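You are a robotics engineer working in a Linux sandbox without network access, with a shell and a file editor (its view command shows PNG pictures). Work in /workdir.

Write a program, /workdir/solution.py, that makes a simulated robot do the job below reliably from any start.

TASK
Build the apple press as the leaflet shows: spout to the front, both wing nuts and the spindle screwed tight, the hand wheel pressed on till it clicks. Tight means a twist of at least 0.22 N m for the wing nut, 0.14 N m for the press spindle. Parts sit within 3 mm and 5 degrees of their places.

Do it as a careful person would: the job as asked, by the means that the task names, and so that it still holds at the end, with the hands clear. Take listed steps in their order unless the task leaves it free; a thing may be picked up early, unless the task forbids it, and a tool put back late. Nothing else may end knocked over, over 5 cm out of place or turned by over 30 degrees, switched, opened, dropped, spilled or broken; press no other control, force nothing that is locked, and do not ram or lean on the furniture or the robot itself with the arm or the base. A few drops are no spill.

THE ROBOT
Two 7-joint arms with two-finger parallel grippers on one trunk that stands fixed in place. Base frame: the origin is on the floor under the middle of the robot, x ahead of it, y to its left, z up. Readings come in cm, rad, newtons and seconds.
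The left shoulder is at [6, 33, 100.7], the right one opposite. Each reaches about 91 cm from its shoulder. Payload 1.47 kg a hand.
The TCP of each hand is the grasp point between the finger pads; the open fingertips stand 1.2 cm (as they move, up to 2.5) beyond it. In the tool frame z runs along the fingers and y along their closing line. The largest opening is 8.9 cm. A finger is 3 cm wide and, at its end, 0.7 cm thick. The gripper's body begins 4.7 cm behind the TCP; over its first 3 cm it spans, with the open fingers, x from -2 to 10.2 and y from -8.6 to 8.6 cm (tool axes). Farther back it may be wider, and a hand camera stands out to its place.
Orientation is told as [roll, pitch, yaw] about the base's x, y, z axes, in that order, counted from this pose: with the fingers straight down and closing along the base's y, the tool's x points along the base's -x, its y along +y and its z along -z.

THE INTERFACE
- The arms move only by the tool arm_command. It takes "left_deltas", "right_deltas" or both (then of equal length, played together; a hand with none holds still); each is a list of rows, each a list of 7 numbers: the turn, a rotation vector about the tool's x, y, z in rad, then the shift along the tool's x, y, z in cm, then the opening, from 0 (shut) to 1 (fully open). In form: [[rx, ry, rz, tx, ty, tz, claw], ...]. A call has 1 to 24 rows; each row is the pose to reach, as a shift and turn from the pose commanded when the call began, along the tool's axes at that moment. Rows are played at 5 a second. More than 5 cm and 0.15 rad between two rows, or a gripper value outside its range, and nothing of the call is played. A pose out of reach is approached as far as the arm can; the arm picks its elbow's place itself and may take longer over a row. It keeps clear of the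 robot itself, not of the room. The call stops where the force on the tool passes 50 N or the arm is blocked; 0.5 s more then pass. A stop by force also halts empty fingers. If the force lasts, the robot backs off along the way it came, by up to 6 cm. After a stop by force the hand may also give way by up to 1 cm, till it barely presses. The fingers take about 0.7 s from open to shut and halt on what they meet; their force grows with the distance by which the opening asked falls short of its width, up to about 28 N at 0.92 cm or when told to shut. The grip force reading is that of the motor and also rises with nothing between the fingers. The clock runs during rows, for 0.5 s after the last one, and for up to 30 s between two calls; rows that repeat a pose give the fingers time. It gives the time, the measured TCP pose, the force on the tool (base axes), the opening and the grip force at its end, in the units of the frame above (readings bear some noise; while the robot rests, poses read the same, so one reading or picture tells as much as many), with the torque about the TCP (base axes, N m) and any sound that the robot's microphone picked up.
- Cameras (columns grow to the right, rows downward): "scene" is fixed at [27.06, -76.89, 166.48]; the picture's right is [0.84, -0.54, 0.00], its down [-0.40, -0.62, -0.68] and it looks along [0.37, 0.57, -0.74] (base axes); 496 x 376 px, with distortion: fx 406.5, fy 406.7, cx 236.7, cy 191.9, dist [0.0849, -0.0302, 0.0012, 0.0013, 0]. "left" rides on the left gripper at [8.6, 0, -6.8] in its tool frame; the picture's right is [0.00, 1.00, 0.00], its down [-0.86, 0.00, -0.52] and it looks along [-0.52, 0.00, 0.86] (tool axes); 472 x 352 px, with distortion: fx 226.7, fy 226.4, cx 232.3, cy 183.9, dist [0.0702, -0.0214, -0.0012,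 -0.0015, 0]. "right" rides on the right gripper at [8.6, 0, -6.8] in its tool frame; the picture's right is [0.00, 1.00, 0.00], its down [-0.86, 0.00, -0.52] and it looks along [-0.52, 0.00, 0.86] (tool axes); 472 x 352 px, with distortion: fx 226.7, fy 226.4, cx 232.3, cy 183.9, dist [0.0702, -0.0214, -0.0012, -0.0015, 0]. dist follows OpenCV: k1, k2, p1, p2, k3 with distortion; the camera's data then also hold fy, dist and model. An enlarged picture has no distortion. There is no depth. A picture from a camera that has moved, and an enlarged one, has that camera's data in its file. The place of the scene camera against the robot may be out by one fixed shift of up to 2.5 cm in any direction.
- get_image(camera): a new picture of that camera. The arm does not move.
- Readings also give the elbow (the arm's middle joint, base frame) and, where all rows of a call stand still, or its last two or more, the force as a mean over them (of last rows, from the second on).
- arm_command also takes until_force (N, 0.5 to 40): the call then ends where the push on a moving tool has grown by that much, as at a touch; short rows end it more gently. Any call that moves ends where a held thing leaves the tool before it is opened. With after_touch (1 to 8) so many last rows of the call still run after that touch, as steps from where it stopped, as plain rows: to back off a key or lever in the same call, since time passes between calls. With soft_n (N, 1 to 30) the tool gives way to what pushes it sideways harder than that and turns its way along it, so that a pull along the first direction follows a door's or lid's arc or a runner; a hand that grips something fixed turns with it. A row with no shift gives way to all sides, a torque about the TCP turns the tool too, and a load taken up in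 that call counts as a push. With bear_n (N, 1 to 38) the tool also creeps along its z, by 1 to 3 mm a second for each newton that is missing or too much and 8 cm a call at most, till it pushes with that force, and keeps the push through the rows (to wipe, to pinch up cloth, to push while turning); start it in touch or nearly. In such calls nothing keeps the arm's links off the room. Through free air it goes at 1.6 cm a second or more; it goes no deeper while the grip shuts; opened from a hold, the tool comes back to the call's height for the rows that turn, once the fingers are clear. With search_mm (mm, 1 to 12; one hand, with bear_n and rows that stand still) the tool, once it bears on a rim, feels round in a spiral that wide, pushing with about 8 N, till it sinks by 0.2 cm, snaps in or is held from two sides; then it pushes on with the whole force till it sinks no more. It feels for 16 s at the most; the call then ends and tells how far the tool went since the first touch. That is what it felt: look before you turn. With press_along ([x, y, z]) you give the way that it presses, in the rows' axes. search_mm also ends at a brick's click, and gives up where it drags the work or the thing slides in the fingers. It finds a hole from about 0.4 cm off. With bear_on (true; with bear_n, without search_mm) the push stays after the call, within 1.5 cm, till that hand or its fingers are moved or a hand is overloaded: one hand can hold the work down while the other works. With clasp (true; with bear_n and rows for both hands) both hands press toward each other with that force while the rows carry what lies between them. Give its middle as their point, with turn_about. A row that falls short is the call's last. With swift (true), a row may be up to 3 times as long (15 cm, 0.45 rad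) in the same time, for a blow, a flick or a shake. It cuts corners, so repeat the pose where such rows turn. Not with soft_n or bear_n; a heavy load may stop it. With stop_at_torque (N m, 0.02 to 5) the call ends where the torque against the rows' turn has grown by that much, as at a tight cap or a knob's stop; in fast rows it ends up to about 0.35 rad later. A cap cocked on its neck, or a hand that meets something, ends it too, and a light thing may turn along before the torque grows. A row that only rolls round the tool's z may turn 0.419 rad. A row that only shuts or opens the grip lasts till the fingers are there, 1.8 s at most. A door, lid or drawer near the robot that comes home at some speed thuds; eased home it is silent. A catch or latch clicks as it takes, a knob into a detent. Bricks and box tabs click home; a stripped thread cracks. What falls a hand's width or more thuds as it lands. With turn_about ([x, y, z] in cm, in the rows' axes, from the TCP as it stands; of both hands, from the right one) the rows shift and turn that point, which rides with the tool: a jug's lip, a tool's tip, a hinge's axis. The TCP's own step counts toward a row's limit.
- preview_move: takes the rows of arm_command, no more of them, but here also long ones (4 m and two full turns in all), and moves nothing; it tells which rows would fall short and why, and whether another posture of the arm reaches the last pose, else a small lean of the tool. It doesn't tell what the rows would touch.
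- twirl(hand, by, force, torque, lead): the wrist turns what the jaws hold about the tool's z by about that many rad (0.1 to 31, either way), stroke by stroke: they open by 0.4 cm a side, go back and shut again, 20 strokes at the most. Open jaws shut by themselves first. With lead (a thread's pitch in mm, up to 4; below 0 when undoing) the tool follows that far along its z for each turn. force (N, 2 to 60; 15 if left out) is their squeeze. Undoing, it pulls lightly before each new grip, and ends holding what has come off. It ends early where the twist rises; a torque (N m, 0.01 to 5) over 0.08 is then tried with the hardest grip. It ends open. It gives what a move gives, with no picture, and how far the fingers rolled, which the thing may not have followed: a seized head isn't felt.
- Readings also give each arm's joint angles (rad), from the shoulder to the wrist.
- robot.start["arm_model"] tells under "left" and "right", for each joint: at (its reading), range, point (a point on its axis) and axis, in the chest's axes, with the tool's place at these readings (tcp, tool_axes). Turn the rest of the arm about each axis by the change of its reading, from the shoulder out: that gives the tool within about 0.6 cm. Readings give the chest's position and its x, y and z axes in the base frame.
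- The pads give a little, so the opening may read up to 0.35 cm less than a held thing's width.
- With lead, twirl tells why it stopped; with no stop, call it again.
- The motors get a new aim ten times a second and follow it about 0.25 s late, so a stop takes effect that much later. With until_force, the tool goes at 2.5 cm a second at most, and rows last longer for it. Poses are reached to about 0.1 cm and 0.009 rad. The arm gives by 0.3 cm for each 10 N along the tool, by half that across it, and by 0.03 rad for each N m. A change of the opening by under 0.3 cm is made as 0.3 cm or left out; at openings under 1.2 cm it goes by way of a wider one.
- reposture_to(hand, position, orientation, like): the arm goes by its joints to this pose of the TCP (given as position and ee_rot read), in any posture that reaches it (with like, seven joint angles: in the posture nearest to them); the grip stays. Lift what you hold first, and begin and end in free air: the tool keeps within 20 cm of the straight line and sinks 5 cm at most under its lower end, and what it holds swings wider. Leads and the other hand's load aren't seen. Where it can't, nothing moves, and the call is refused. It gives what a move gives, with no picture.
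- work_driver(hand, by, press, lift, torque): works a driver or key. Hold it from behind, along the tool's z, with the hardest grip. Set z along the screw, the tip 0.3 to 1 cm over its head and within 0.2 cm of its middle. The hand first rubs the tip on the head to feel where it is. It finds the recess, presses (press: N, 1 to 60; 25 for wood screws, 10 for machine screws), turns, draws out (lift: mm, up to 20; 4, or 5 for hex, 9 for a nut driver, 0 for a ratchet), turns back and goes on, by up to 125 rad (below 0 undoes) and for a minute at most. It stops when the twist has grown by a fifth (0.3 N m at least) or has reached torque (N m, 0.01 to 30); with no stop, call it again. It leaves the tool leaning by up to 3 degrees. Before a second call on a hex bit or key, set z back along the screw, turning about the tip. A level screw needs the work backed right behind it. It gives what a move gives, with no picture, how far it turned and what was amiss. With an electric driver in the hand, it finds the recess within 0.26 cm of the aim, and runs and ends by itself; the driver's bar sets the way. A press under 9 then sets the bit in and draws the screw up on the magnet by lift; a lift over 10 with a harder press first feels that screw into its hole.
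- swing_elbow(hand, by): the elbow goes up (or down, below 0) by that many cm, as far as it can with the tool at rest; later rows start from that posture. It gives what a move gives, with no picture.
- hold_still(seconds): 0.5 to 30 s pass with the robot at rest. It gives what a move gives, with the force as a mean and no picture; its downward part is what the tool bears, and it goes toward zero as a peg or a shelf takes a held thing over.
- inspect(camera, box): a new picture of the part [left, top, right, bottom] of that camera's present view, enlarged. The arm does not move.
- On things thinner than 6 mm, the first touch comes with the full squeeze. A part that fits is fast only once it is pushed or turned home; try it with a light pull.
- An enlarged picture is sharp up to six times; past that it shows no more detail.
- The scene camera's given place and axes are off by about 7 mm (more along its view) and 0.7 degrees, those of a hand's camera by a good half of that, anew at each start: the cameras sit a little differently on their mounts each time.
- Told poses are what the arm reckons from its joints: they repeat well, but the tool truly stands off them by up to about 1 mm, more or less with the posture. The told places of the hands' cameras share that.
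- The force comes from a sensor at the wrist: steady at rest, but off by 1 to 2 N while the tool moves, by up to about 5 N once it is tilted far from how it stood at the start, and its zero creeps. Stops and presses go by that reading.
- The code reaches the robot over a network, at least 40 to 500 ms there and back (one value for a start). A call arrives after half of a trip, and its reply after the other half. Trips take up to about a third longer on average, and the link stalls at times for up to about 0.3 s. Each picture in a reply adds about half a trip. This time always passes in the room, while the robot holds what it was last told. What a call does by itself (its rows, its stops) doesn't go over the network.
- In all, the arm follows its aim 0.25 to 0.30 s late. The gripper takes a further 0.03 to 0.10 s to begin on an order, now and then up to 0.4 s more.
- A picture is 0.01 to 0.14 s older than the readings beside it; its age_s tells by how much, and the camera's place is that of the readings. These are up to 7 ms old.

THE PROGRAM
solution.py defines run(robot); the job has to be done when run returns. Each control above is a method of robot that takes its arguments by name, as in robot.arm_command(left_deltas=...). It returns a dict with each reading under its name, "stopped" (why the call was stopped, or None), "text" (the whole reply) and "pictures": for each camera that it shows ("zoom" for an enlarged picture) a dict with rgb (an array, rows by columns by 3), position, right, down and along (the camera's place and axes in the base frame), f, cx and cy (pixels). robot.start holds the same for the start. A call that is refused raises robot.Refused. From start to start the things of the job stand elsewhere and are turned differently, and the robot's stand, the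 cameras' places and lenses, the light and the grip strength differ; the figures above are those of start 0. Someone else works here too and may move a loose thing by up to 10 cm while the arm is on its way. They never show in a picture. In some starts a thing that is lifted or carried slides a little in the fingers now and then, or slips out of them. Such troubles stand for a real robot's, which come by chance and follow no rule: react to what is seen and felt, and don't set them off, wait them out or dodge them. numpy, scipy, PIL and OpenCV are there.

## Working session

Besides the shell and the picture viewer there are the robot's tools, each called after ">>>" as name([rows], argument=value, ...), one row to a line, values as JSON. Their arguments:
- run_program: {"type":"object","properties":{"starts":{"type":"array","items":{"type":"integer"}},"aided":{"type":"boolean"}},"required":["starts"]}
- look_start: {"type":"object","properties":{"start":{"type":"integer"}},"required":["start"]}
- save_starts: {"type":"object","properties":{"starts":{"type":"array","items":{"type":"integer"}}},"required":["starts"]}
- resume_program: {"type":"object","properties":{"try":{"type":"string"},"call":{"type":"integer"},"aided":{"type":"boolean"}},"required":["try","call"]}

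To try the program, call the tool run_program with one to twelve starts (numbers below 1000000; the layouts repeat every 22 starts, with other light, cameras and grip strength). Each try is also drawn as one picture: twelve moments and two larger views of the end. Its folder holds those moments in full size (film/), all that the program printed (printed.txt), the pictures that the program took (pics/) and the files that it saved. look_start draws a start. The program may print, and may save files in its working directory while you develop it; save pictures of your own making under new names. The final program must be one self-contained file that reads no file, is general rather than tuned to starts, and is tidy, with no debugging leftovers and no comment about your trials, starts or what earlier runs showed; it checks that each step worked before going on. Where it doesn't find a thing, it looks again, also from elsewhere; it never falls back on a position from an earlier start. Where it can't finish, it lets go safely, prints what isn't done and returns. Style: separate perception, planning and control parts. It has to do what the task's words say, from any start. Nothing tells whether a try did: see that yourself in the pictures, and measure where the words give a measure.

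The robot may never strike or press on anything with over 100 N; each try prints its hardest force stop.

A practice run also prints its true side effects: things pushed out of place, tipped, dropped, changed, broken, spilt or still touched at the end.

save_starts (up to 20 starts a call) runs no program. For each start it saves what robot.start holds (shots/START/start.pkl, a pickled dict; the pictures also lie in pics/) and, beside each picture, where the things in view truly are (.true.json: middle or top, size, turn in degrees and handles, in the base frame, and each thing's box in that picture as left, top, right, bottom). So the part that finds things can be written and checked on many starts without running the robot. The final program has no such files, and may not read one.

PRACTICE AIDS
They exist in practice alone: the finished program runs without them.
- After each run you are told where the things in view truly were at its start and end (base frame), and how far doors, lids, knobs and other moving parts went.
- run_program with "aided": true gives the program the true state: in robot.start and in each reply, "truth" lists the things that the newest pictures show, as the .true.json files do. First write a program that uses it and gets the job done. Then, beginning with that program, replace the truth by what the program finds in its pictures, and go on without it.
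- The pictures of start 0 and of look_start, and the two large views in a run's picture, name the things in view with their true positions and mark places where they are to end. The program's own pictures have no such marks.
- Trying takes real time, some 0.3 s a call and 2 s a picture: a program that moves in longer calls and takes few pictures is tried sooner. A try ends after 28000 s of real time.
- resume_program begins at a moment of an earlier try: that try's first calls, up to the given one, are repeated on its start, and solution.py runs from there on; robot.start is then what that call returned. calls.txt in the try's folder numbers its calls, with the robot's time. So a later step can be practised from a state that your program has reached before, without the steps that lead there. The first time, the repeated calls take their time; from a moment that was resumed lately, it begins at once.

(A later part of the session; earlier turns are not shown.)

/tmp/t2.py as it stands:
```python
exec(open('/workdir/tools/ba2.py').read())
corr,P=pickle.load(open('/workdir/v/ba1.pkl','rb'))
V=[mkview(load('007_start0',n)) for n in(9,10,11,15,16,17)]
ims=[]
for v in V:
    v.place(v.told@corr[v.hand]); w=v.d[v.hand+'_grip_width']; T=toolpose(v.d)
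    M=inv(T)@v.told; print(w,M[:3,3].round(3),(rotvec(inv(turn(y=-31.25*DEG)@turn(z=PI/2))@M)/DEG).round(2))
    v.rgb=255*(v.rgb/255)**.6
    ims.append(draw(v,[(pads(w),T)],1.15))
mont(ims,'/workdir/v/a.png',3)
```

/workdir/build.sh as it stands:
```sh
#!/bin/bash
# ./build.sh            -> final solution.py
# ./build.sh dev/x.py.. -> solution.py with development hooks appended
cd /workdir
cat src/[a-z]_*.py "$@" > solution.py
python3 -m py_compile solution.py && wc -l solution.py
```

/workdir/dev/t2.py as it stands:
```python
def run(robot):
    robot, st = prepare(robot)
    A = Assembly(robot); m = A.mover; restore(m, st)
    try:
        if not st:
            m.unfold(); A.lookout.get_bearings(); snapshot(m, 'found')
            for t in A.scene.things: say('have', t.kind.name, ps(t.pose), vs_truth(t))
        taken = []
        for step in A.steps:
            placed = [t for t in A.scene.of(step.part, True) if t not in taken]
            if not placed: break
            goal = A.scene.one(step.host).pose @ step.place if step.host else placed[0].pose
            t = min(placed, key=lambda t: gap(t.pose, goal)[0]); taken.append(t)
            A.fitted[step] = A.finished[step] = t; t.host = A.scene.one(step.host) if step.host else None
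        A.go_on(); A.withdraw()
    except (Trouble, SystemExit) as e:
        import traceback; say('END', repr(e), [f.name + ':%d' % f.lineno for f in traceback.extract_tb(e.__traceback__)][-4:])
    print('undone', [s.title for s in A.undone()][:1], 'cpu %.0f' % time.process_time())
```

```bash
cd /workdir && cat src/f_planning.py
```

```text
# ======================================================================================
# Planning: grips, places and routes
# ======================================================================================

FAR = 3.0
LEAST_CLEARANCE = 0.12
TRANSIT_CLEARANCE = 1.3
HOVER = 1.5
LOOSE_HEIGHT = 8.0


class Trouble(Exception):
    """Something did not go as planned; the step may be tried again."""


class Lost(Trouble):
    """A thing is not where it was thought to be."""

    def __init__(self, thing, how="is not where it was"):
        super().__init__("the %s %s" % (thing.kind.name, how))
        self.thing = thing


@dataclass
class Scene:
    """What is known of the room: the table's height and outline, and the things on it."""
    level: float = 74.0
    table: Solid = None
    things: list = field(default_factory=list)

    def of(self, name, placed=None):
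        return [t for t in self.things if t.kind.name == name and placed in (None, t.placed)]

    def one(self, name):
        if not self.of(name):
            raise Trouble("the %s is missing" % name)
        return self.of(name)[0]

    def lacks(self, kind):
        return kind.count - len(self.of(kind.name))

    def guests(self, host):
        """All that stands in or on a thing."""
        return [guest for thing in self.things if thing.host is host for guest in [thing] + self.guests(thing)]

    def move(self, thing, pose):
        """Gives a thing a new pose, and takes its guests along."""
        change = pose @ inv(thing.pose)
        for moved in [thing] + self.guests(thing):
            moved.pose = change @ moved.pose


def clearance(balls, obstacles, level=-np.inf):
    """Per set of balls, the least distance to the obstacles and the table, up to FAR."""
    flat = balls.reshape(-1, 4)
    if not len(flat):
        return np.zeros(balls.shape[:-2])
    centres, radii = flat[:, :3], flat[:, 3]
    least = np.minimum(FAR, centres[:, 2] - radii - level)
    low, high = (centres - radii[:, None]).min(0), (centres + radii[:, None]).max(0)
    for shape, pose in obstacles:
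        middle = apply(pose, shape.middle)
        if np.linalg.norm(middle - np.clip(middle, low, high)) > shape.extent + FAR:
            continue
        local = apply(inv(pose), centres)
        near = np.flatnonzero((np.abs(local - shape.middle) - shape.half).max(1) - radii < least)
        if len(near):
            least[near] = np.minimum(least[near], shape.distance(local[near]) - radii[near])
    return least.reshape(balls.shape[:-1]).min(-1)


def hand_with(opening, load=None):
    """The balls of the hand and of what it holds; `load` is (shape, its pose in the tool frame)."""
    balls = hand_balls(round(min(opening, FULL_OPENING), 1))
    if load is None:
        return balls
    points = apply(load[1], thinned(load[0].points, 400))
    return np.vstack([balls, np.pad(points, ((0, 0), (0, 1)))])


@dataclass
class Grip:
    """The tool's pose in a part's frame while the jaws are shut on one of its sites."""
    tool: np.ndarray
    site: Site
    cost: float


@functools.lru_cache(None)
def grips_of(name):
    kind, grips = KINDS[name], []
    for site in kind.sites:
        steps = int(site.askew / (7.5 * DEG) + 0.01)
        for tilt, (rank, depth), offset in itertools.product(
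                7.5 * DEG * np.arange(-steps, steps + 1), enumerate(site.depths), site.offsets):
            tool = (site.at @ turn(y=tilt) @ shift(-np.sign(tilt) * offset, 0, fingertip(site.width) - depth)
                    @ turn(y=PI))
            balls = carried(tool, hand_with(site.width + 0.5))
            if (tilt or not offset) and clearance(balls, [(kind.shape, EYE)]) > LEAST_CLEARANCE:
                grips += [Grip(tool @ flip, site, site.cost + 0.5 * rank + abs(offset)) for flip in turns(2)]
    return grips


@dataclass
class Berth:
    """A pose in which a part stays put. It goes in and out along the vertical, over the length `entry`.

    `host` is the thing that fixes that pose, and `upright` asks for a tool that points straight down.
    A part that is let go leaning falls into the pose `fallen`.
    """
    pose: np.ndarray
    entry: float = 0.0
    host: Thing = None
    upright: bool = False
    fallen: np.ndarray = None

    @property
    def rest(self):
        return self.pose if self.fallen is None else self.fallen


@dataclass
class Hold:
    """How a hand takes a part from a berth or leaves it there; the open hand comes and goes along `away`."""
    hand: str
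    grip: Grip
    tool: np.ndarray
    joints: np.ndarray
    opening: float
    away: np.ndarray

    @property
    def part(self):
        return self.tool @ inv(self.grip.tool)

    @property
    def standoff(self):
        return shift(*self.away) @ self.tool


class Holds:
    """All the ways in which the hands reach a part in one berth. Collisions are checked on demand."""

    STANDOFF = 5.0

    def __init__(self, arms, scene, thing, berth, banned=()):
        self.arms, self.level, self.berth = arms, scene.level, berth
        self.others, self.itself = bodies(scene.things, [thing]), [(thing.kind.shape, berth.pose)]
        self.grips = grips_of(thing.kind.name)
        tools = berth.pose @ np.array(thing.kind.twins)[:, None] @ np.array([g.tool for g in self.grips])
        index = np.tile(np.arange(len(self.grips)), len(thing.kind.twins))
        tools = tools.reshape(-1, 4, 4)
        tilt = np.arccos(np.clip(-tools[:, 2, 2], -1, 1))
        sight = np.arccos(-(tools @ CAMERA_MOUNT)[:, 2, 2].clip(-1, 1))
        cost = (np.array([g.cost for g in self.grips])[index] + 0.5 * (tilt / (30 * DEG)) ** 2
                + 2.0 * ramp(sight, 40 * DEG, 80 * DEG))
        keep = np.flatnonzero(tilt < (2.5 if berth.upright else 62) * DEG)
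        columns = []
        for number, (hand, arm) in enumerate(arms.items()):
            joints, good = arm.solve(tools[keep])
            for tool in (tool for other, tool in banned if other == hand):
                good &= (np.abs(tools[keep] - tool)[:, :3].max(1) > (0.7, 0.7, 0.1, 2.0)).any(1)
            raised = joints.copy()
            raised[good], good[good] = arm.solve(shifted(tools[keep][good], UP * (berth.entry + 3.0)), joints[good])
            good &= np.abs(raised - joints).max(1) < 0.3 + 0.06 * berth.entry
            _, headroom = arm.solve(shifted(tools[keep][good], UP * (berth.entry + 10.0)), raised[good])
            rows = keep[good]
            strain = np.maximum(arm.strain(joints[good]), arm.strain(raised[good])) + 1.5 * ~headroom
            columns.append((number * len(self.grips) + index[rows], tools[rows], joints[good], cost[rows] + strain))
        self.keys, self.tools, self.joints, self.costs = (np.concatenate(c) for c in zip(*columns))
        self.checked = {}

    def cheapest(self):
        """Per pair of hand and grip: the least cost that is not yet ruled out, and the row that has it."""
        costs, rows = np.full(len(self.arms) * len(self.grips), np.inf), np.zeros(len(self.arms) * len(self.grips), int)
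        order = np.argsort(-self.costs, kind="stable")
        costs[self.keys[order]], rows[self.keys[order]] = self.costs[order], order
        return costs, rows

    def check(self, row):
        """The hold of a row, or None if the hand would touch something; the row's cost is brought up to date."""
        if row not in self.checked:
            self.checked[row], extra = self._checked(row)
            self.costs[row] += extra
        return self.checked[row]

    def _checked(self, row):
        number, index = divmod(self.keys[row], len(self.grips))
        hand, grip, tool, joints = list(self.arms)[number], self.grips[index], self.tools[row], self.joints[row]
        arm, width = self.arms[hand], grip.site.width
        rises = np.arange(0, self.berth.entry + HOVER, 0.7)[:, None] * UP
        shut = carried(shifted(tool, rises), hand_with(width))
        if (clearance(shut[0], self.others, self.level) < LEAST_CLEARANCE
                or clearance(arm.forearm(joints[None]), self.others, self.level)[0] < 0.5):
            return None, np.inf
        room = clearance(shut, self.others).min()
        if room < LEAST_CLEARANCE:
            return None, np.inf
        best, cost = None, np.inf
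        ways = [-tool[:3, 2]] + ([UP, unit(UP - tool[:3, 2])] if tool[2, 2] > -0.99 else [])
        for (rank, play), (turned, way) in itertools.product(enumerate((2.4, 1.4, 0.7)), enumerate(ways)):
            least = 0.35 * rank + 0.3 * turned
            if least >= cost:
                continue
            opening, away = min(width + play, FULL_OPENING), self.STANDOFF * way
            balls = carried(shifted(tool, np.linspace(0, 1, 8)[:, None] ** 1.3 * away), hand_with(opening))
            side = min(room, clearance(balls, self.others).min())
            value = least + 2.5 * ramp(side, 0.9, LEAST_CLEARANCE)
            if (value < cost and min(side, clearance(balls, self.itself, self.level).min()) > LEAST_CLEARANCE
                    and reaches_along(arm, joints, tool, away)):
                best, cost = Hold(hand, grip, tool, joints, opening, away), value
        return best, cost

    def best(self):
        """The cheapest hold that is free."""
        while len(self.costs) and np.isfinite(self.costs.min()):
            row = np.argmin(self.costs)
            if row in self.checked:
                return self.checked[row]
            self.check(row)
        return None


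def reaches_along(arm, joints, tool, offset):
    """Whether the arm can shift the tool by an offset without a great change of posture."""
    ends, good = arm.solve(shifted(tool, offset), joints)
    return good[0] and np.abs(ends[0] - joints).max() < 0.15 + 0.06 * np.linalg.norm(offset)


def room_at(arm, postures, balls, obstacles, floor):
    """Per posture, the clearance of the hand and the forearm."""
    tools = arm.chain(postures)[0]
    return clearance(np.concatenate([carried(tools, balls), arm.forearm(postures)], 1), obstacles, floor)


def swing_is_free(arm, first, last, balls, obstacles, floor):
    """Whether all joints can turn at once from one posture to another."""
    count = 3 + int(np.abs(last - first) @ (65, 65, 55, 55, 35, 35, 14) / 1.5)
    postures = np.linspace(first, last, count)
    return all(room_at(arm, part, balls, obstacles, floor).min() > TRANSIT_CLEARANCE
               for part in (postures[count // 2:][:1], postures[::6], postures))


@dataclass
class Move:
    """One hand takes a part from one berth to another without changing its grip."""
    take: Hold
    leave: Hold
    source: Berth
    target: Berth
    cost: float


def direct_move(source, target, limit=np.inf):
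    """The cheapest move between two sets of holds, if one costs less than the limit."""
    while True:
        (first, first_rows), (second, second_rows) = source.cheapest(), target.cheapest()
        total = first + second
        keys = np.argsort(total)[:12]
        if total[keys[0]] >= limit:
            return None
        rows = first_rows[keys[0]], second_rows[keys[0]]
        if rows[0] in source.checked and rows[1] in target.checked:
            return Move(source.checked[rows[0]], target.checked[rows[1]], source.berth, target.berth, total[keys[0]])
        for key in keys[total[keys] < min(limit, total[keys[0]] + 0.5)]:
            if source.check(first_rows[key]):
                target.check(second_rows[key])


class Planner:
    """Chooses grips, places for a change of grip, and routes through the scene."""

    GOOD_COST, REGRIP_COST = 7.0, 4.5

    def __init__(self, arms, scene):
        self.arms, self.scene, self.banned = arms, scene, []

    def holds(self, thing, berth):
        return Holds(self.arms, self.scene, thing, berth, self.banned)

    def berth_of(self, thing):
        """Where a part is now, and how far it has to rise to come free."""
        points, others = apply(thing.pose, thing.kind.shape.points), bodies(self.scene.things, [thing])
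        lowest = points[:, 2].min()
        tops = [solid.corners @ pose[2, :3] + pose[2, 3] for shape, pose in others for solid in shape.solids
                if solid.distance(apply(inv(pose), points[points[:, 2] < lowest + 0.3])).min() < 0.1]
        return Berth(thing.pose, max([0.0] + [top.max() - lowest for top in tops]), thing.host)

    def spots(self, thing, keep_out=(), per_turn=2):
        """Free berths on the table, or in its holder, where a part can be set down; the roomiest first."""
        scene, kind, found = self.scene, thing.kind, []
        others = bodies(scene.things, [thing]) + list(keep_out)
        cells = lattice(2.0, 100, 100, 0) + UP * scene.level
        radii = np.array([np.linalg.norm(cells[:, :2] - arm.shoulder[:2], axis=1) for arm in self.arms.values()])
        keep = (radii.min(0) < 70) & (scene.table.distance(cells) < -0.5)
        cells, radii = cells[keep], radii[:, keep]
        for stance, period, lean in [(*entry, None) for entry in kind.steady] + [(EYE, 2 * PI, lean) for lean in kind.tipped]:
            for yaw in np.arange(0, max(period, 0.1) - 0.01, min(max(period, 0.1), PI / 6)):
                pose = turn(z=yaw) @ stance
                middle = apply(pose, kind.shape.middle)
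                pose = shift(-middle[0], -middle[1]) @ pose
                points = apply(pose, thinned(kind.shape.points, 120)) + cells[:, None]
                room = clearance(np.pad(points, ((0, 0), (0, 0), (0, 1))), others)
                inside = scene.table.distance(points.reshape(-1, 3)).reshape(len(cells), -1).max(1) < 0
                around = clearance(np.pad(cells + 3 * UP, ((0, 0), (0, 1)), constant_values=5.0)[:, None], others)
                travel = np.linalg.norm(cells - thing.middle, axis=1)
                for radius in radii:
                    cost = (2 * ramp(room, FAR, 1.0) + 0.2 * (FAR - around) + 0.012 * travel
                            + ramp(np.abs(radius - 58), 4, 12) + np.where(inside & (room > 1.0) & (radius < 70), 0, np.inf))
                    for _ in range(per_turn):
                        k = np.argmin(cost)
                        if np.isfinite(cost[k]):
                            rest = shift(*cells[k]) @ pose
                            found.append((cost[k], Berth(rest) if lean is None else Berth(rest @ lean, fallen=rest)))
                        cost[np.linalg.norm(cells - cells[k], axis=1) < 9] = np.inf
        for host, pose in sockets(kind, scene.of("holder")):
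            if host is not thing.host:
                depth = apply(host.pose, host.kind.shape.points)[:, 2].max() - pose[2, 3]
                found.append((0.5, Berth(pose, depth, host)))
        return sorted(found, key=lambda entry: entry[0])

    def routable(self, thing, plan):
        """The move that `plan` gives, planned anew till the loaded hand has a route for it."""
        for _ in range(12):
            move = plan()
            if move is None:
                break
            arm, grip, holds = self.arms[move.take.hand], move.take.grip, (move.take, move.leave)
            balls = hand_with(grip.site.width, (thing.kind.shape, inv(grip.tool)))
            poses = [shift(z=berth.entry + HOVER) @ hold.tool for hold, berth in zip(holds, (move.source, move.target))]
            ends = [(pose, arm.solve(pose, hold.joints)[0][0], balls) for hold, pose in zip(holds, poses)]
            try:
                self.route(move.take.hand, *ends, [thing])
                return move
            except Trouble:
                self.ban(holds[np.argmax([end[1][3] for end in ends])])
        raise Trouble("no way to move the " + thing.kind.name)

    def ban(self, hold):
        self.banned.append((hold.hand, hold.tool))

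    @contextlib.contextmanager
    def on_trial(self, hold):
        """Bans a hold if there is trouble with it."""
        try:
            yield
        except Trouble:
            self.ban(hold)
            raise

    def easiest(self, things, goal):
        """Which of several equal parts is the easiest to bring to the goal."""
        if len(things) == 1:
            return things[0]
        target, best, cost = self.holds(things[0], goal), None, np.inf
        for thing in things:
            move = direct_move(self.holds(thing, self.berth_of(thing)), target, cost)
            if move:
                best, cost = thing, move.cost
        return best or min(things, key=lambda t: np.linalg.norm(t.middle - goal.pose[:3, 3]))

    def next_move(self, thing, goal):
        """The first move of the cheapest way to the goal that has at most two changes of grip."""
        source, target = self.holds(thing, self.berth_of(thing)), self.holds(thing, goal)
        best = direct_move(source, target)
        cost = best.cost if best else np.inf
        if cost < self.GOOD_COST or not source.best() or not target.best():
            return best
        onward, reached = [], []
        for price, berth in self.spots(thing):
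            stop = self.holds(thing, berth)
            allowed = cost - price - self.REGRIP_COST
            rest = stop if berth.fallen is None else self.holds(thing, Berth(berth.fallen))
            second = direct_move(rest, target, allowed)
            first = direct_move(source, stop, allowed - (second.cost if second else 0))
            if first and second:
                best, cost = first, first.cost + second.cost + price + self.REGRIP_COST
            elif first or second:
                (reached if first else onward).append(((first or second).cost + price, rest if first else stop, first))
            if cost < 1.5 * self.GOOD_COST + self.REGRIP_COST and len(onward) + len(reached) > 8:
                break
        reached, onward = (sorted(stops, key=lambda entry: entry[0])[:20] for stops in (reached, onward))
        for (before, stop, first), (after, next_stop, _) in itertools.product(reached, onward):
            middle = direct_move(stop, next_stop, cost - before - after - 2 * self.REGRIP_COST)
            if middle:
                best, cost = first, before + after + middle.cost + 2 * self.REGRIP_COST
        return best

    def move_aside(self, thing, keep_out):
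        """A move that puts a part on a free spot of the table, away from the given bodies."""
        source, best, cost = self.holds(thing, self.berth_of(thing)), None, np.inf
        for price, berth in self.spots(thing, keep_out)[:60]:
            lying = tilt_of(berth.rest) > 0.5
            move = direct_move(source, self.holds(thing, berth), cost - price - 3 * lying)
            if move:
                best, cost = move, move.cost + price + 3 * lying
        return best

    def turning_hold(self, thing, seat, site=0):
        """A hold from straight above on one of a screw's sites, which stays free while the screw goes down to its seat."""
        drop = thing.pose[2, 3] - seat[2, 3]
        holds = self.holds(thing, Berth(shift(z=-drop) @ thing.pose, drop, upright=True))
        centred = np.array([grip.site is thing.kind.sites[site] and abs(grip.tool[2, 2]) > 0.999 for grip in holds.grips])
        holds.costs[~centred[holds.keys % len(holds.grips)]] = np.inf
        hold = holds.best()
        if hold is None:
            raise Trouble("no hold from which to turn the " + thing.kind.name)
        return replace(hold, tool=shift(z=drop) @ hold.tool)

    def free_ground(self, hand, tool, balls, but):
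        """A tool pose just over a free part of the table, leaning as the tool does now, and its posture."""
        scene, arm = self.scene, self.arms[hand]
        low = carried(tool, balls)
        height = tool[2, 3] - (low[:, 2] - low[:, 3]).min() + scene.level + 2 * HOVER
        cells = lattice(4.0, 100, 100, 0) + UP * height
        cells = cells[scene.table.distance(cells) < -7]
        poses = np.vstack([shifted(spin @ shift(*-tool[:3, 3]) @ tool, cells) for spin in turns(6)])
        joints, good = arm.solve(poses)
        poses, joints = poses[good], joints[good]
        lowered, good = arm.solve(shifted(poses, -3 * HOVER * UP), joints)
        room = np.where(good, room_at(arm, lowered, balls, bodies(scene.things, but), -np.inf), 0)
        if not (room > 1.0).any():
            raise Trouble("no free place on the table")
        k = np.argmin(np.where(room > 1.0, arm.strain(joints) - room + 0.02 * np.linalg.norm((poses - tool)[:, :3, 3], axis=1), np.inf))
        return poses[k], joints[k]

    def exits(self, arm, end, later_balls, obstacles, floor, margins):
        """Ends of straight ways from a pose to where the later balls, too, are in free air, as (length, pose, joints).

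        The ways keep the first of the margins that any of them can keep.
        """
        def is_free(pose):
            return clearance(carried(pose, later_balls), obstacles, floor) > TRANSIT_CLEARANCE + 0.1

        @functools.cache
        def course(number):
            poses = shifted(tool, lengths[:, None] * ways[number])
            postures, good = arm.solve(poses, joints)
            room = clearance(np.concatenate([carried(poses, balls), arm.forearm(postures)], 1), obstacles, self.scene.level)
            return poses, postures, np.where(good & (np.abs(np.diff(postures, axis=0, prepend=[joints])).max(1) < 0.15), room, -np.inf)

        (tool, joints, balls), lengths = end, np.arange(1.0, 25)
        inward = unit((arm.shoulder - tool[:3, 3]) * (1, 1, 0))
        ways = unit([UP, UP + 0.35 * inward, UP - tool[:3, 2], UP + inward, -tool[:3, 2], 0.3 * UP + inward]
                    + [(x, y, 1) for x, y in polygon(0.2, 8)])
        start = clearance(carried(tool, balls), obstacles, self.scene.level)
        found = [(0.0, tool, joints)] if is_free(tool) else []
        for margin, numbers in itertools.product(margins, (range(6), range(6, len(ways)))):
            for number in numbers:
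                poses, postures, room = course(number)
                good = np.logical_and.accumulate(room > min(margin, start - 0.08)) & (room > TRANSIT_CLEARANCE + 0.1)
                found += [(lengths[k] + 0.8 * number, poses[k], postures[k]) for k in (1, 3, 6, 9, 13, 17, 22)
                          if good[k] and is_free(poses[k])]
            if found:
                break
        return sorted(found, key=lambda entry: entry[0])

    def route(self, hand, start, goal, but=()):
        """A straight way out, postures to swing through, and the pose from which the goal is reached straight.

        Start and goal are each given as (tool pose, joints, balls of the hand). If it can, the route stays above all
        loose things, wherever they may stand by now.
        """
        arm, obstacles = self.arms[hand], bodies(self.scene.things, but)
        balls = start[2] if start[2] is goal[2] else np.vstack([start[2], goal[2]])
        for floor in (self.scene.level + LOOSE_HEIGHT, self.scene.level):
            outs = self.exits(arm, start, balls, obstacles, floor, (0.8, 0.4, LEAST_CLEARANCE, -0.4))
            ins = self.exits(arm, goal, balls, obstacles, floor, (0.8, 0.4, LEAST_CLEARANCE))
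            for out, into in sorted(itertools.product(outs, ins), key=lambda pair: pair[0][0] + pair[1][0])[:300]:
                if swing_is_free(arm, out[2], into[2], balls, obstacles, floor):
                    return out[1], [out[2], into[2]], into[1]
            for out, into in itertools.product(outs[::-1][:4], ins[::-1][:4]):
                high = (out[2] + into[2]) / 2
                high[1:6] = -0.35, 0, 1.9, 0, 1.2
                if all(swing_is_free(arm, end[2], high, balls, obstacles, floor) for end in (out, into)):
                    return out[1], [out[2], high, into[2]], into[1]
        raise Trouble("no free route for the %s hand" % hand)

    def viewpoints(self, hand, point, distance, balls):
        """Free tool poses from which the hand's camera looks at a point, as (cost, yaw, pose, joints)."""
        arm, poses, views = self.arms[hand], [], []
        for yaw, bearing, lean in itertools.product(np.arange(0, 360, 20) * DEG, np.arange(0, 360, 90) * DEG, (0, 15, 30)):
            if lean or not bearing:
                camera = turn(z=yaw + bearing) @ turn(x=lean * DEG) @ turn(z=-bearing) @ FLIP
                poses.append(shift(*point) @ camera @ shift(z=-distance) @ inv(CAMERA_MOUNT))
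                views.append((lean, yaw))
        poses = np.array(poses)
        joints, good = arm.solve(poses)
        good[good] = room_at(arm, joints[good], balls, bodies(self.scene.things), self.scene.level + LOOSE_HEIGHT) > 2.5
        costs = arm.strain(joints) + np.array(views)[:, 0] / 25
        return sorted(((costs[k], views[k][1], poses[k], joints[k]) for k in np.flatnonzero(good)), key=lambda e: e[0])


def posts_of(base):
    return apply(base, [(-POST_X, 0, 0), (POST_X, 0, 0)])


def dragged(base, post, offset):
    """The poses of the base while one post is pulled along; the other post trails behind it."""
    posts, poses = posts_of(base), []
    for lead in np.linspace(posts[post], posts[post] + offset, 2 + int(np.linalg.norm(offset)))[1:]:
        posts[1 - post], posts[post] = lead + 2 * POST_X * unit(posts[1 - post] - lead), lead
        across = posts[1] - posts[0]
        poses.append(shift(*posts.mean(0)) @ turn(z=np.arctan2(across[1], across[0])))
    return poses


class Walk:
    """Plans how the base is pulled, post by post, to where a hand can work straight down on all its screws."""

    ROD_REACH, MIDDLE_REACH = 66.0, 63.5

    def __init__(self, planner):
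        self.planner, self.scene, self.base = planner, planner.scene, planner.scene.one("base")
        rim = self.base.kind.shape.solids[0].outline
        rim = np.vstack([spread(a, b, 1.0) for a, b in zip(rim, np.roll(rim, -1, axis=0))])
        self.rim = np.column_stack([rim, np.full(len(rim), 1.0), np.zeros(len(rim))])
        self.target = self.base.pose

    def shortfall(self, poses):
        """How much farther out the base stands than is comfortable."""
        shoulders = np.array([arm.shoulder[:2] for arm in self.planner.arms.values()])
        places = poses[..., None, :2, 3] + np.array([[-POST_X], [0], [POST_X]]) * poses[..., None, :2, 0]
        radii = np.linalg.norm(places[..., None, :] - shoulders, axis=-1).min(-1)
        return (radii - (self.ROD_REACH, self.MIDDLE_REACH, self.ROD_REACH)).max(-1)

    def room(self, poses, things):
        return clearance(carried(np.array(poses), self.rim), bodies(things, [self.base]))

    def next_pull(self, base, things, lengths):
        """The post to pull next and how far, as long a step as the things in the way allow."""
        errors = posts_of(self.target) - posts_of(base)
        sizes, least = np.linalg.norm(errors, axis=1), min(0.5, self.room([base], things)[0] - 0.1)
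        for post, length in itertools.product(np.argsort(-sizes), lengths):
            offset = unit(errors[post]) * min(length, sizes[post])
            if sizes[post] > 0.8 and self.room(dragged(base, post, offset), things).min() > least:
                return post, offset
        return None

    def plan(self):
        """Chooses where the base is to stand, and gives the poses through which it passes."""
        base, fixed = self.base.pose, [t for t in self.scene.things if not t.kind.sites]
        steps = lattice(1.0, 22, 12, 9)
        poses = shifted(np.array([base @ turn(z=10 * DEG * k) for k in range(-9, 10)])[steps[:, 2].astype(int) + 9],
                        steps * (1, 1, 0))
        costs = np.linalg.norm(steps * (1, 1, 2.5), axis=1) + 8 * np.maximum(self.shortfall(poses) + 0.7, 0)
        order = np.argsort(costs)[:1500]
        poses, costs = poses[order], costs[order]
        rims = carried(poses, self.rim)[..., :3]
        overhang = self.scene.table.distance(rims.reshape(-1, 3)).reshape(len(poses), -1).max(1)
        costs += np.where((overhang < 1.0) & (self.room(poses, fixed) > 1.5), 0, np.inf)
        for thing in self.scene.things:
            costs += ramp(self.room(poses, [thing]), 2.5, 1.5) * (0.6 * thing.kind.shape.extent if thing.kind.name != "beam" else 0)
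        for k in np.argsort(costs)[:30]:
            self.target, way = poses[k], [base]
            while len(way) < 120 and (pull := self.next_pull(way[-1], fixed, (3.0, 1.5))):
                way += dragged(way[-1], *pull)
            if gap(way[-1], self.target)[0] < 1.2:
                return way
        self.target = base
        return [base]

    def hold(self, post, offset):
        """A hold on a post from which the arm can pull it by the offset."""
        holds = self.planner.holds(self.base, Berth(self.base.pose))
        near = np.linalg.norm((holds.tools[:, :3, 3] - posts_of(self.base.pose)[post])[:, :2], axis=1) < POST_X
        holds.costs[~near] = np.inf
        holds.costs += 0.8 * np.abs(holds.tools[:, :3, 0] @ unit(offset))
        while hold := holds.best():
            arm = self.planner.arms[hold.hand]
            balls = carried(shifted(hold.tool, np.linspace(0, 1, 6)[:, None] * offset), hand_with(hold.opening))
            if (reaches_along(arm, hold.joints, hold.tool, offset) and reaches_along(arm, hold.joints, hold.tool, offset + hold.away)
                    and clearance(balls, holds.others).min() > 1.0
                    and clearance(carried(hold.tool, hand_with(hold.opening)[hand_with(hold.opening)[:, 3] > 0]), holds.itself) > 0.8):
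                return hold
            holds.costs[np.argmin(holds.costs)] = np.inf
        raise Trouble("no hold on a post of the base")
```

```bash
cd /workdir && ls && cat res.sh lg sm && ls runs 2>/dev/null; d=$(ls -d */035_start9 035_start9 2>/dev/null | head -1); echo $d; ls $d | head -30; grep -n -i "torque\|stop" $d/printed.txt | head -30
```

```text
__pycache__
build.sh
dev
exp
fl
lg
pics
res.sh
runs
shots
sm
solution.py
solution_034.py
src
src_bak025
start0
tb
tmp
tools
v
v_old
#!/bin/bash
# ./res.sh RUN TAG [LAST] [main]  -> solution.py that goes on from a snapshot; prints the call number
cd /workdir
python3 - "$@" <<'P' > dev/_state.py
import sys,pickle,zlib,base64
run,tag=sys.argv[1:3]; last=sys.argv[3] if len(sys.argv)>3 else None
st=pickle.load(open(f'runs/{run}/state_{tag}.pkl','rb'))
print('STATE = %r\nFIRST, LAST = %r, %r'%(base64.b64encode(zlib.compress(pickle.dumps(st))).decode(),tag,last))
print('resume',run,'call',st['calls'],file=sys.stderr)
P
./build.sh dev/hooks.py ${4:-dev/t2.py} dev/_state.py
#!/bin/bash
# lg RUN [from-call] [to-call]: event log without travel lines
grep -v travel /workdir/runs/$1*/log.txt | awk -v a=${2:-0} -v b=${3:-99999} '{n=$1; gsub(/[][]/,"",n); if (n+0==0 || (n+0>=a && n+0<=b)) print}' | tr -s ' ' | sed 's/\[ /[/g; s/ \]/]/g; s/(true tilt 0)//; s/arm_command //' | cut -c1-${W:-230}
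#!/bin/bash
# sm RUN: short summary of each start
for d in /workdir/runs/$1*; do echo "== $(basename $d)"; grep -h "leant\|stops so far\|crack\|REFUSED" $d/log.txt | cut -c1-140 | head -5; echo "nudges $(grep -c '] nudge' $d/log.txt) seeks $(grep -c '] seek' $d/log.txt) tight $(grep -c 'torque asked' $d/log.txt) snap $(grep -c 'heard: snap' $d/log.txt)"; grep "] compare" $d/log.txt | tail -1 | tr -s ' ' | sed 's/\[ /[/g; s/ \]/]/g' | cut -c1-220; done
007_start0
007_start1
007_start10
007_start11
007_start2
007_start3
007_start4
007_start5
007_start6
007_start7
007_start8
007_start9
008_start3
009_start1
009_start4
029_start0
029_start1
029_start2
029_start3
030_start1
031_start4
031_start5
031_start6
031_start7
032_start7
033_start7
034_start10
034_start11
034_start8
034_start9
035_start9
runs/035_start9
calls.txt
film
film.png
full.txt
log.txt
o0653_fit_nut.jpg
o0658_held_nut.jpg
o0662_held_nut.jpg
o0663_fit_base.jpg
o0668_fit_nut.jpg
o0670_fit_nut.jpg
o0675_fit_nut.jpg
o0679_fit_nut.jpg
o0683_fit_nut.jpg
o0686_fit_nut.jpg
o0698_fit_nut.jpg
o0700_fit_nut.jpg
o0704_fit_nut.jpg
o0707_fit_nut.jpg
o0718_fit_nut.jpg
o0720_fit_nut.jpg
o0724_fit_nut.jpg
o0727_fit_nut.jpg
o0732_fit_nut.jpg
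o0735_fit_nut.jpg
o0740_fit_nut.jpg
pics
printed.txt
solution.py
v0653.pkl
```

```bash
cd /workdir && cat dev/hooks.py dev/t2.py dev/t4.py
```

```text
# ---- development hooks ----
import pickle, time, base64, zlib
np.set_printoptions(suppress=True, linewidth=220, precision=3)
class Dev:
    calls = 0; n = 0; truth = {}; keep = True; log = None; full = None
def say(*a):
    t = ' '.join(str(x) for x in a)
    if Dev.log is None: Dev.log = open('log.txt', 'w')
    Dev.log.write('[%d] %s\n' % (Dev.calls, t)); Dev.log.flush()
class Spy:
    def __init__(s, robot): s._r = robot; s.start = robot.start; s.Refused = robot.Refused; s.note(robot.start)
    def note(s, reply):
        if reply.get('truth'): Dev.truth = reply['truth']
    def __getattr__(s, name):
        f = getattr(s._r, name)
        def g(**k):
            Dev.calls += 1
            try: r = f(**k)
            except s._r.Refused as e:
                say('REFUSED', name, e); raise
            s.note(r)
            h = k.get('hand') or ('left' if 'left_deltas' in k else 'right' if 'right_deltas' in k else None)
            if h:
                if Dev.full is None: Dev.full = open('full.txt', 'w')
                rows = k.get(h + '_deltas')
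                Dev.full.write('[%d] t%.1f %s %s %s -> %s %s w%s F%s T%s g%s\n' % (Dev.calls, r['t'], h[0], name[:4], ('n%d %s' % (len(rows), np.round(rows[-1], 3))) if rows else '', r[h + '_position'], r[h + '_ee_rot'], r[h + '_grip_width'], r[h + '_ft_force'], r[h + '_ft_torque'], r[h + '_gripper_force'])); Dev.full.flush()
            lines = [l for l in r.get('text', '').split('\n') if l and not l.startswith(('left_', 'right_', 'chest', 't:', 'truth')) and 'joints allow a turn' not in l and 'times; it has an f' not in l]
            if lines:
                say(name, {a: b for a, b in k.items() if 'deltas' not in a and a not in ('position', 'orientation', 'like')}, '->', ' | '.join(lines).replace("the force on the tool changed by as much as was asked; the commanded pose now lies on the row's line, as far along as the tool got", 'TOUCH')[:420])
            return r
        return g
def true_poses(name):
    out = []
    for t in Dev.truth or []:
        if t['name'].split()[-1] == name:
            P = shift(*t['centre'][:2], t['foot_top_z'][0]) @ turn(z=t['yaw'] * DEG)
            out.append((P @ shift(0, 1.6) if name == 'pan' else P, t))
    return out
def vs_truth(thing, pose=None):
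    pose = thing.pose if pose is None else pose
    T = true_poses(thing.kind.name)
    if not T: return ''
    mid = apply(pose, thing.kind.shape.middle)
    if thing.kind.name == 'pan': mid = apply(pose, (0, -1.6, 1.2))
    P, t = min(T, key=lambda e: np.linalg.norm(np.array(e[1]['centre']) - mid))
    per = {'disc': 45, 'wheel': 72, 'pan': 360, 'base': 360}.get(thing.kind.name, 180)
    return 'err %s yaw %.1f (true tilt %s)' % (np.round(mid - t['centre'], 2), wrap(yaw_of(pose) / DEG - t['yaw'], per), t.get('tilt'))
def ps(p): return '%s y%.1f t%.1f' % (np.round(p[:3, 3], 2), yaw_of(p) / DEG, tilt_of(p) / DEG)
def dp(a, b):
    return '%s %s' % (np.round(b[:3, 3] - a[:3, 3], 3), np.round(rotvec(b @ inv(a)) / DEG, 2))
def overlay(view, items, tag):
    if not Dev.keep: return
    im = cv2.resize(np.clip(view.rgb[:, :, ::-1], 0, 255).astype('u1'), None, fx=1, fy=1)
    for sh, po in items:
        P, _ = view.contour(sh, po, [o for o in items if o[1] is not po])
        for x, y in view.project(P): cv2.circle(im, (int(round(x * 16)), int(round(y * 16))), 8, (0, 255, 0), -1, cv2.LINE_AA, 4)
    cv2.putText(im, '%d %s' % (Dev.calls, tag), (3, 14), cv2.FONT_HERSHEY_SIMPLEX, 0.5, (0, 255, 255), 1)
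    cv2.imwrite('o%04d_%s.jpg' % (Dev.calls, tag), im, [cv2.IMWRITE_JPEG_QUALITY, 88])
_look = Hand.look
def look(self, *a, **k):
    v = Dev.view = _look(self, *a, **k)
    if Dev.keep:
        pickle.dump(dict(rgb=np.clip(v.rgb / np.float32(self.balance) + .5, 0, 255).astype('u1'), f=v.f, cx=v.centre[0], cy=v.centre[1], tool=self.pose, mount=self.mount, balance=self.balance, width=self.width, distance=v.scale * v.f,
                         things=[(t.kind.name, t.pose, t.placed) for t in Dev.scene.things], truth=Dev.truth), open('v%04d.pkl' % Dev.calls, 'wb'))
    return v
Hand.look = look
_refit = Lookout.refit
def refit(self, hand, thing, *a, **k):
    v, f = _refit(self, hand, thing, *a, **k)
    say('refit', thing.kind.name, 'sup %.2f n%d' % (f.support, f.count), dp(thing.pose, f.pose), vs_truth(thing, f.pose))
    overlay(v, [(thing.kind.shape, f.pose)] + bodies(self.scene.things, [thing]), 'fit_' + thing.kind.name)
    return v, f
Lookout.refit = refit
_cg = Lookout.check_grasp
def check_grasp(self, hand, *a, **k):
    g = hand.grasp; f = _cg(self, hand, *a, **k)
    say('grasp', hand.load.kind.name, 'sup %.2f n%d' % (f.support, f.count), 'tool-frame', dp(g, hand.grasp), 'w', hand.width, vs_truth(hand.load))
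    overlay(Dev.view, bodies(self.scene.things), 'held_' + hand.load.kind.name)
    return f
Lookout.check_grasp = check_grasp
_tr = Mover._travel
def _travel(self, hand, goal, joints, *a):
    c = Dev.calls; _tr(self, hand, goal, joints, *a)
    say('travel', hand.name, np.round(goal[:3, 3], 1), 'calls', Dev.calls - c, 'miss', dp(goal, hand.pose), 'dq %.2f' % np.abs(hand.joints - joints).max())
Mover._travel = _travel
def snapshot(mover, tag):
    sc = mover.scene
    st = dict(level=sc.level, table=sc.table.outline, things=[(t.kind.name, t.pose, t.placed) for t in sc.things], hosts=[sc.things.index(t.host) if t.host in sc.things else None for t in sc.things], calls=Dev.calls,
              hands={n: (h.mount, h.balance, h.claw) for n, h in mover.hands.items()}, start={k: v for k, v in Dev.start.items() if k in ('arm_model', 'chest position', 'chest axes')},
              lens={n: h.lens for n, h in mover.hands.items()}, readings={k: v for k, v in mover.readings.items() if k.startswith(('left_', 'right_'))})
    pickle.dump(st, open('state_%s.pkl' % tag, 'wb')); say('SNAPSHOT', tag)
STATE = None
def prepare(robot):
    robot = Spy(robot)
    st = pickle.loads(zlib.decompress(base64.b64decode(STATE))) if STATE else None
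    if st:
        robot.start = {**st['readings'], **robot.start, **st['start'], 'pictures': {n: {**l, 'rgb': np.zeros((352, 472, 3))} for n, l in st['lens'].items()}}
        Dev.calls = st['calls']
    Dev.start = robot.start
    return robot, st
def restore(mover, st):
    Dev.scene = sc = mover.scene
    if st:
        sc.level, sc.table = st['level'], Solid('table', 0, 200, outline=st['table'])
        sc.things += [Thing(KINDS[k], shift(*p[:3, 3]) @ turn(*rotvec(p)), pl) for k, p, pl in st['things']]
        for t, k in zip(sc.things, st.get('hosts', [])): t.host = None if k is None else sc.things[k]
        for n, h in mover.hands.items(): h.mount, h.balance, h.claw = st['hands'][n]

_pt = Hand.pass_through
def pass_through(self, poses, **k):
    q = self.joints
    try: _pt(self, poses, **k)
    except Trouble:
        say('NOT ARRIVED', self.name, ps(self.pose), dp(self.pose, poses[-1]), 'q0', q, 'q', self.joints, 'ik', self.arm.solve(poses[-1])); raise
Hand.pass_through = pass_through
def wrapped(cls, name, note):
    f = getattr(cls, name)
    def g(self, *a, **k):
        r = f(self, *a, **k); t = note(self, r, *a, **k)
        if t: say(name, t)
        return r
    setattr(cls, name, g)
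def ft(h): return '%s %s' % (h.read("ft_force"), h.read("ft_torque"))
wrapped(Handler, 'lower', lambda s, r, hand, pose, entry: '%s proud %.2f %s %s %s' % (hand.load.kind.name, r, dp(pose, hand.load.pose), ft(hand), vs_truth(hand.load)))
wrapped(Hand, 'seek', lambda s, r, *a: ps(s.load.pose) + ft(s))
wrapped(Lookout, 'sight', lambda s, r, hand, thing, *a, **k: None if r else 'NOT SEEN ' + thing.kind.name)
wrapped(Lookout, 'study', lambda s, r, thing: '%s %s %s' % (thing.kind.name, r, ps(s.scene.things[-1].pose if r else thing.pose)))
wrapped(Lookout, 'look_near', lambda s, r, kind, *a: '%s lacks %d' % (kind.name, s.scene.lacks(kind)))
wrapped(Planner, 'routable', lambda s, m, thing, plan: '%s c%.1f %s w%.1f t%.0f>%.0f %s -> %s %s' % (thing.kind.name, m.cost, m.take.hand, m.take.grip.site.width, 180 - tilt_of(m.take.tool) / DEG, 180 - tilt_of(m.leave.tool) / DEG, ps(m.take.part), ps(m.leave.part), m.target.host and m.target.host.kind.name))
wrapped(Assembly, 'fit_part', lambda s, t, step: 'misfit ' + dp(t.host.pose @ shift(z=step.travel) @ step.place, t.pose))
_work = Assembly.work_on
def work_on(self, step):
    say('=====', step.title, 'cpu %.0f' % time.process_time())
    try: _work(self, step)
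    except Trouble as e:
        import traceback; say('TROUBLE', repr(e), [f.name + ':%d' % f.lineno for f in traceback.extract_tb(e.__traceback__)][-4:])
        Dev.troubles += 1
        if Dev.troubles > MAX_TROUBLES: raise SystemExit
        raise
    snapshot(self.mover, step.title.replace(' ', '_'))
    if step.title.replace(' ', '_') == LAST: raise SystemExit
Assembly.work_on = work_on
Dev.troubles, MAX_TROUBLES, FIRST, LAST = 0, 6, None, None
def rel(base, t):
    p = true_place(t, Dev.scene); return '%s %s y%.1f' % (t.kind.name, np.round((inv(base.pose) @ t.pose)[:2, 3], 2), yaw_of(inv(p) @ t.pose) / DEG)
def true_rel(t):
    B, T = true_poses('base'), true_poses(t.kind.name)
    return np.round((inv(B[0][0]) @ T[0][0])[:2, 3], 2) if B and T else ''
def note_compare(s, r, base, things):
    overlay(Dev.view, bodies(s.scene.things), 'compare')
    return '; '.join('%s true %s' % (rel(base, t), true_rel(t)) for t in things)
wrapped(Lookout, 'compare', note_compare)
wrapped(Handler, 'nudge', lambda s, r, thing, hold, change: '%s %s w%.1f' % (thing.kind.name, hold.hand, hold.grip.site.width))
def run(robot):
    robot, st = prepare(robot)
    A = Assembly(robot); m = A.mover; restore(m, st)
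    try:
        if not st:
            m.unfold(); A.lookout.get_bearings(); snapshot(m, 'found')
            for t in A.scene.things: say('have', t.kind.name, ps(t.pose), vs_truth(t))
        taken = []
        for step in A.steps:
            placed = [t for t in A.scene.of(step.part, True) if t not in taken]
            if not placed: break
            goal = A.scene.one(step.host).pose @ step.place if step.host else placed[0].pose
            t = min(placed, key=lambda t: gap(t.pose, goal)[0]); taken.append(t)
            A.fitted[step] = A.finished[step] = t; t.host = A.scene.one(step.host) if step.host else None
        A.go_on(); A.withdraw()
    except (Trouble, SystemExit) as e:
        import traceback; say('END', repr(e), [f.name + ':%d' % f.lineno for f in traceback.extract_tb(e.__traceback__)][-4:])
    print('undone', [s.title for s in A.undone()][:1], 'cpu %.0f' % time.process_time())
TRUE_DISTANCE = 0.07
_restore = restore
def restore(mover, st):
    _restore(mover, st)
    for t in mover.scene.of('spindle'): t.pose = t.pose @ shift(z=-0.3)
def run(robot):
    robot, st = prepare(robot)
    A = Assembly(robot); m = A.mover; restore(m, st)
    try:
        if not st:
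            m.unfold(); A.lookout.get_bearings(); snapshot(m, 'found')
            for t in A.scene.things: say('have', t.kind.name, ps(t.pose), vs_truth(t))
        taken = []
        for step in A.steps:
            placed = [t for t in A.scene.of(step.part, True) if t not in taken]
            if not placed: break
            goal = A.scene.one(step.host).pose @ step.place if step.host else placed[0].pose
            t = min(placed, key=lambda t: gap(t.pose, goal)[0]); taken.append(t)
            A.fitted[step] = A.finished[step] = t; t.host = A.scene.one(step.host) if step.host else None
        A.go_on(); A.withdraw()
    except (Trouble, SystemExit) as e:
        import traceback; say('END', repr(e), [f.name + ':%d' % f.lineno for f in traceback.extract_tb(e.__traceback__)][-4:])
    print('undone', [s.title for s in A.undone()][:1], 'cpu %.0f' % time.process_time())
```

```bash
cd /workdir && W=330 ./lg 035_start9 650 730 | head -70; sed -n '/\[68[0-9]\]\|\[69[0-9]\]/p' runs/035_start9/full.txt | cut -c1-260
```

```text
[650] ===== second wing nut cpu 2
[650] routable nut c0.1 right w4.5 t8>8 [56.08 -34.46 74.03] y-68.7 t0.0 -> [66.36 -20.29 90.67] y-77.4 t0.0 base
[653] refit nut sup 0.88 n282 [0.016 -0.025 0.] [0. 0. 0.68] 
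[658] grasp nut sup 0.93 n272 tool-frame [-0.031 0.004 -0.] [-0.02 0.01 0.06] w 4.55 
[662] grasp nut sup 0.93 n271 tool-frame [-0.003 0.004 -0.] [-0.02 0.04 0.18] w 4.55 
[663] refit base sup 0.54 n184 [-0.008 -0.028 0.002] [0. 0. -0.02] err [0.01 0.08 0.07] yaw -0.4 
[665] {'until_force': 5.0} -> stopped in row 18 (right hand): TOUCH
[665] lower nut proud 0.05 [0.048 -0.072 0.054] [-0.08 -0.2 -0.24] [0.5 -1. -0.2] [0.06 0.06 -0.03] 
[668] refit nut sup 0.92 n278 [0.016 -0.061 0.] [-0. 0. 0.05] 
[668] fit_part misfit [0.016 -0.061 0.] [-0. 0. 0.05]
[670] refit nut sup 0.91 n280 [0.005 -0.014 0.007] [0. 0. 0.2] 
[673] twirl {'hand': 'right', 'by': 12.566370614359172, 'lead': 1.25, 'torque': 0.08, 'force': 28.0} -> fingers rolled: 12.566 | strokes: 6
[675] refit nut sup 0.93 n276 [0.006 -0.006 -0.047] [0. 0. 0.] 
[677] twirl {'hand': 'right', 'by': 12.566370614359172, 'lead': 1.25, 'torque': 0.08, 'force': 28.0} -> fingers rolled: 12.566 | strokes: 6
[679] refit nut sup 0.91 n268 [0.003 0.007 0.037] [0. 0. -0.04] 
[681] twirl {'hand': 'right', 'by': 12.566370614359172, 'lead': 1.25, 'torque': 0.08, 'force': 28.0} -> fingers rolled: 12.392 | strokes: 7 | stopped: the twist at the wrist rose to the torque asked for
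[683] refit nut sup 0.86 n260 [0.008 -0.005 -0.155] [0. 0. -0.83] 
[686] refit nut sup 0.91 n237 [0.001 0.076 -0.07] [0. 0. -0.21] 
[691] {'stop_at_torque': np.float64(0.37)} -> stopped in row 17 (right hand): the torque grew by the amount asked; the commanded pose is now the measured one
[692] {'stop_at_torque': np.float64(0.36)} -> stopped in row 3 (right hand): the torque grew by the amount asked; the commanded pose is now the measured one
[693] {'stop_at_torque': np.float64(0.41000000000000003)} -> stopped in row 3 (right hand): the torque grew by the amount asked; the commanded pose is now the measured one
[695] TROUBLE Trouble('the nut is not tight') ['work_on:2757', 'work_on:2565', 'tighten:2419']
[695] ===== second wing nut cpu 5
[698] refit nut sup 0.86 n280 [-0.001 -0.07 0.112] [0. 0. -22.52] 
[698] TROUBLE Trouble('the nut stands otherwise than was planned for') ['work_on:2757', 'work_on:2564', 'run_down:2397', 'reach_for:2255']
[698] ===== second wing nut cpu 6
[700] refit nut sup 0.85 n270 [0. 0.003 0.016] [0. 0. -0.02] 
[702] twirl {'hand': 'right', 'by': 12.566370614359172, 'lead': 1.25, 'torque': 0.08, 'force': 28.0} -> fingers rolled: 0.0 | strokes: 2 | stopped: the twist at the wrist rose to the torque asked for
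[704] refit nut sup 0.84 n269 [0.001 -0.012 -0.026] [0. 0. 2.56] 
[707] refit nut sup 0.87 n268 [-0.02 0.002 0.033] [0. 0. 0.43] 
[712] {'stop_at_torque': np.float64(0.050000000000000044)} -> stopped in row 2 (right hand): the torque grew by the amount asked; the commanded pose is now the measured one
[713] {'stop_at_torque': np.float64(0.55)} -> stopped in row 9 (right hand): the torque grew by the amount asked; the commanded pose is now the measured one
[714] {'stop_at_torque': np.float64(0.25)} -> stopped in row 3 (right hand): the torque grew by the amount asked; the commanded pose is now the measured one
[716] TROUBLE Trouble('the nut is not tight') ['work_on:2757', 'work_on:2565', 'tighten:2419']
[716] ===== second wing nut cpu 7
[718] refit nut sup 0.85 n280 [0.078 0.012 0.085] [0. 0. -10.22] 
[718] TROUBLE Trouble('the nut stands otherwise than was planned for') ['work_on:2757', 'work_on:2564', 'run_down:2397', 'reach_for:2255']
[718] ===== second wing nut cpu 7
[720] refit nut sup 0.86 n270 [-0.007 -0.009 -0.014] [0. 0. 0.02] 
[722] twirl {'hand': 'right', 'by': 12.566370614359172, 'lead': 1.25, 'torque': 0.08, 'force': 28.0} -> fingers rolled: 0.0 | strokes: 2 | stopped: the twist at the wrist rose to the torque asked for
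[724] refit nut sup 0.83 n259 [-0.003 -0.007 -0.021] [0. 0. 0.27] 
[725] TROUBLE Trouble('no hold from which to turn the nut') ['work_on:2757', 'work_on:2565', 'tighten:2413', 'turning_hold:1585']
[725] ===== second wing nut cpu 8
[727] refit nut sup 0.87 n270 [-0.002 0.003 0.073] [-0. -0. -0.18] 
[730] twirl {'hand': 'right', 'by': 12.566370614359172, 'lead': 1.25, 'torque': 0.08, 'force': 28.0} -> fingers rolled: 0.0 | strokes: 2 | stopped: the twist at the wrist rose to the torque asked for
[680] t1826.2 r arm_ n3 [-0.004  0.014  0.001 -0.012 -0.008 -0.047  0.777] -> [66.39, -20.36, 93.76] [-0.002, 0.002, -2.922] w6.71 F[0.4, -0.3, -0.6] T[0.04, 0.08, 0.01] g0.0
[681] t1889.2 r twir  -> [66.36, -20.41, 93.63] [-0.004, 0.009, -2.894] w6.71 F[0.4, -0.5, -0.6] T[0.08, 0.08, 0.01] g0.1
[682] t1890.4 r arm_ n3 [0.    0.    0.    0.    0.    0.    0.777] -> [66.36, -20.41, 93.63] [-0.004, 0.009, -2.894] w6.71 F[0.3, -0.5, -0.6] T[0.08, 0.07, 0.01] g0.0
[684] t1893.4 r arm_ n10 [ 0.     0.    -0.     0.045 -0.02  -5.     0.777] -> [66.34, -20.4, 98.63] [-0.004, 0.009, -2.894] w6.71 F[0.3, -0.4, -0.8] T[0.07, 0.06, 0.02] g0.0
[685] t1898.5 r arm_ n22 [-0.01  -0.004  1.585  0.021 -0.001  0.708  0.473] -> [66.37, -20.37, 97.89] [-0.002, 0.002, 1.805] w4.25 F[0.4, -0.4, -0.7] T[0.06, 0.08, 0.02] g0.0
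[687] t1900.2 r arm_ n3 [-0.    -0.     0.004 -0.073 -0.019  0.07   0.473] -> [66.37, -20.38, 97.9] [-0.002, 0.002, 1.805] w4.25 F[0.4, -0.4, -0.6] T[0.05, 0.08, 0.02] g0.1
[688] t1904.2 r arm_ n17 [-0.     0.     0.     0.     0.     5.     0.473] -> [66.36, -20.32, 92.84] [-0.002, 0.002, 1.805] w4.25 F[0.4, -0.5, -0.7] T[0.07, 0.08, 0.02] g0.0
[689] t1905.8 r arm_ n3 [0. 0. 0. 0. 0. 0. 0.] -> [66.36, -20.32, 92.85] [-0.002, 0.002, 1.805] w1.8 F[1.4, -0.3, -0.6] T[0.06, 0.11, -0.01] g27.9
[690] t1911.2 r arm_ n24 [0.   0.   0.44 0.   0.   0.   0.  ] -> [66.39, -20.33, 92.84] [-0.002, 0.0, 1.361] w1.72 F[-0.9, -0.5, 0.3] T[0.06, 0.07, -0.05] g28.4
[691] t1918.1 r arm_ n24 [0.   0.   0.44 0.   0.   0.   0.  ] -> [66.4, -20.34, 92.84] [-0.002, 0.0, 1.051] w1.67 F[0.0, -0.6, -0.6] T[0.16, 0.06, -0.04] g27.7
[692] t1919.2 r arm_ n24 [0.   0.   0.44 0.   0.   0.   0.  ] -> [66.39, -20.35, 92.84] [-0.002, 0.0, 1.04] w1.67 F[0.3, -0.3, -0.4] T[0.05, 0.2, -0.09] g28.3
[693] t1920.5 r arm_ n24 [0.   0.   0.44 0.   0.   0.   0.  ] -> [66.39, -20.35, 92.84] [-0.002, 0.0, 1.016] w1.67 F[-0.3, -0.8, -0.2] T[0.06, 0.14, -0.01] g28.0
[694] t1922.1 r arm_ n3 [0.    0.    0.    0.    0.    0.    0.473] -> [66.39, -20.35, 92.84] [-0.002, 0.0, 1.016] w4.2 F[0.2, -0.5, -0.6] T[0.08, 0.06, 0.02] g0.0
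[695] t1924.7 r arm_ n10 [ 0.     0.     0.     0.    -0.01  -5.     0.473] -> [66.38, -20.35, 97.88] [-0.002, 0.0, 1.016] w4.2 F[0.2, -0.5, -0.9] T[0.07, 0.06, 0.02] g0.0
[696] t1930.3 r arm_ n24 [-0.004 -0.003 -1.942 -0.009  0.039 -0.34   0.777] -> [66.38, -20.33, 98.19] [0.002, 0.0, 2.958] w6.89 F[0.3, -0.4, -0.7] T[0.06, 0.07, 0.02] g0.0
[697] t1932.5 r arm_ n8 [ 0.     0.002 -0.413  0.026 -0.001 -0.203  0.777] -> [66.38, -20.31, 98.41] [0.004, 0.0, -2.916] w6.93 F[0.4, -0.4, -0.7] T[0.05, 0.08, 0.01] g0.0
[699] t1935.2 r arm_ n8 [ 0.     0.     0.393 -0.017  0.068 -0.112  0.777] -> [66.46, -20.41, 98.52] [0.002, -0.002, 2.976] w6.89 F[0.2, -0.4, -0.7] T[0.06, 0.05, 0.01] g0.1
```

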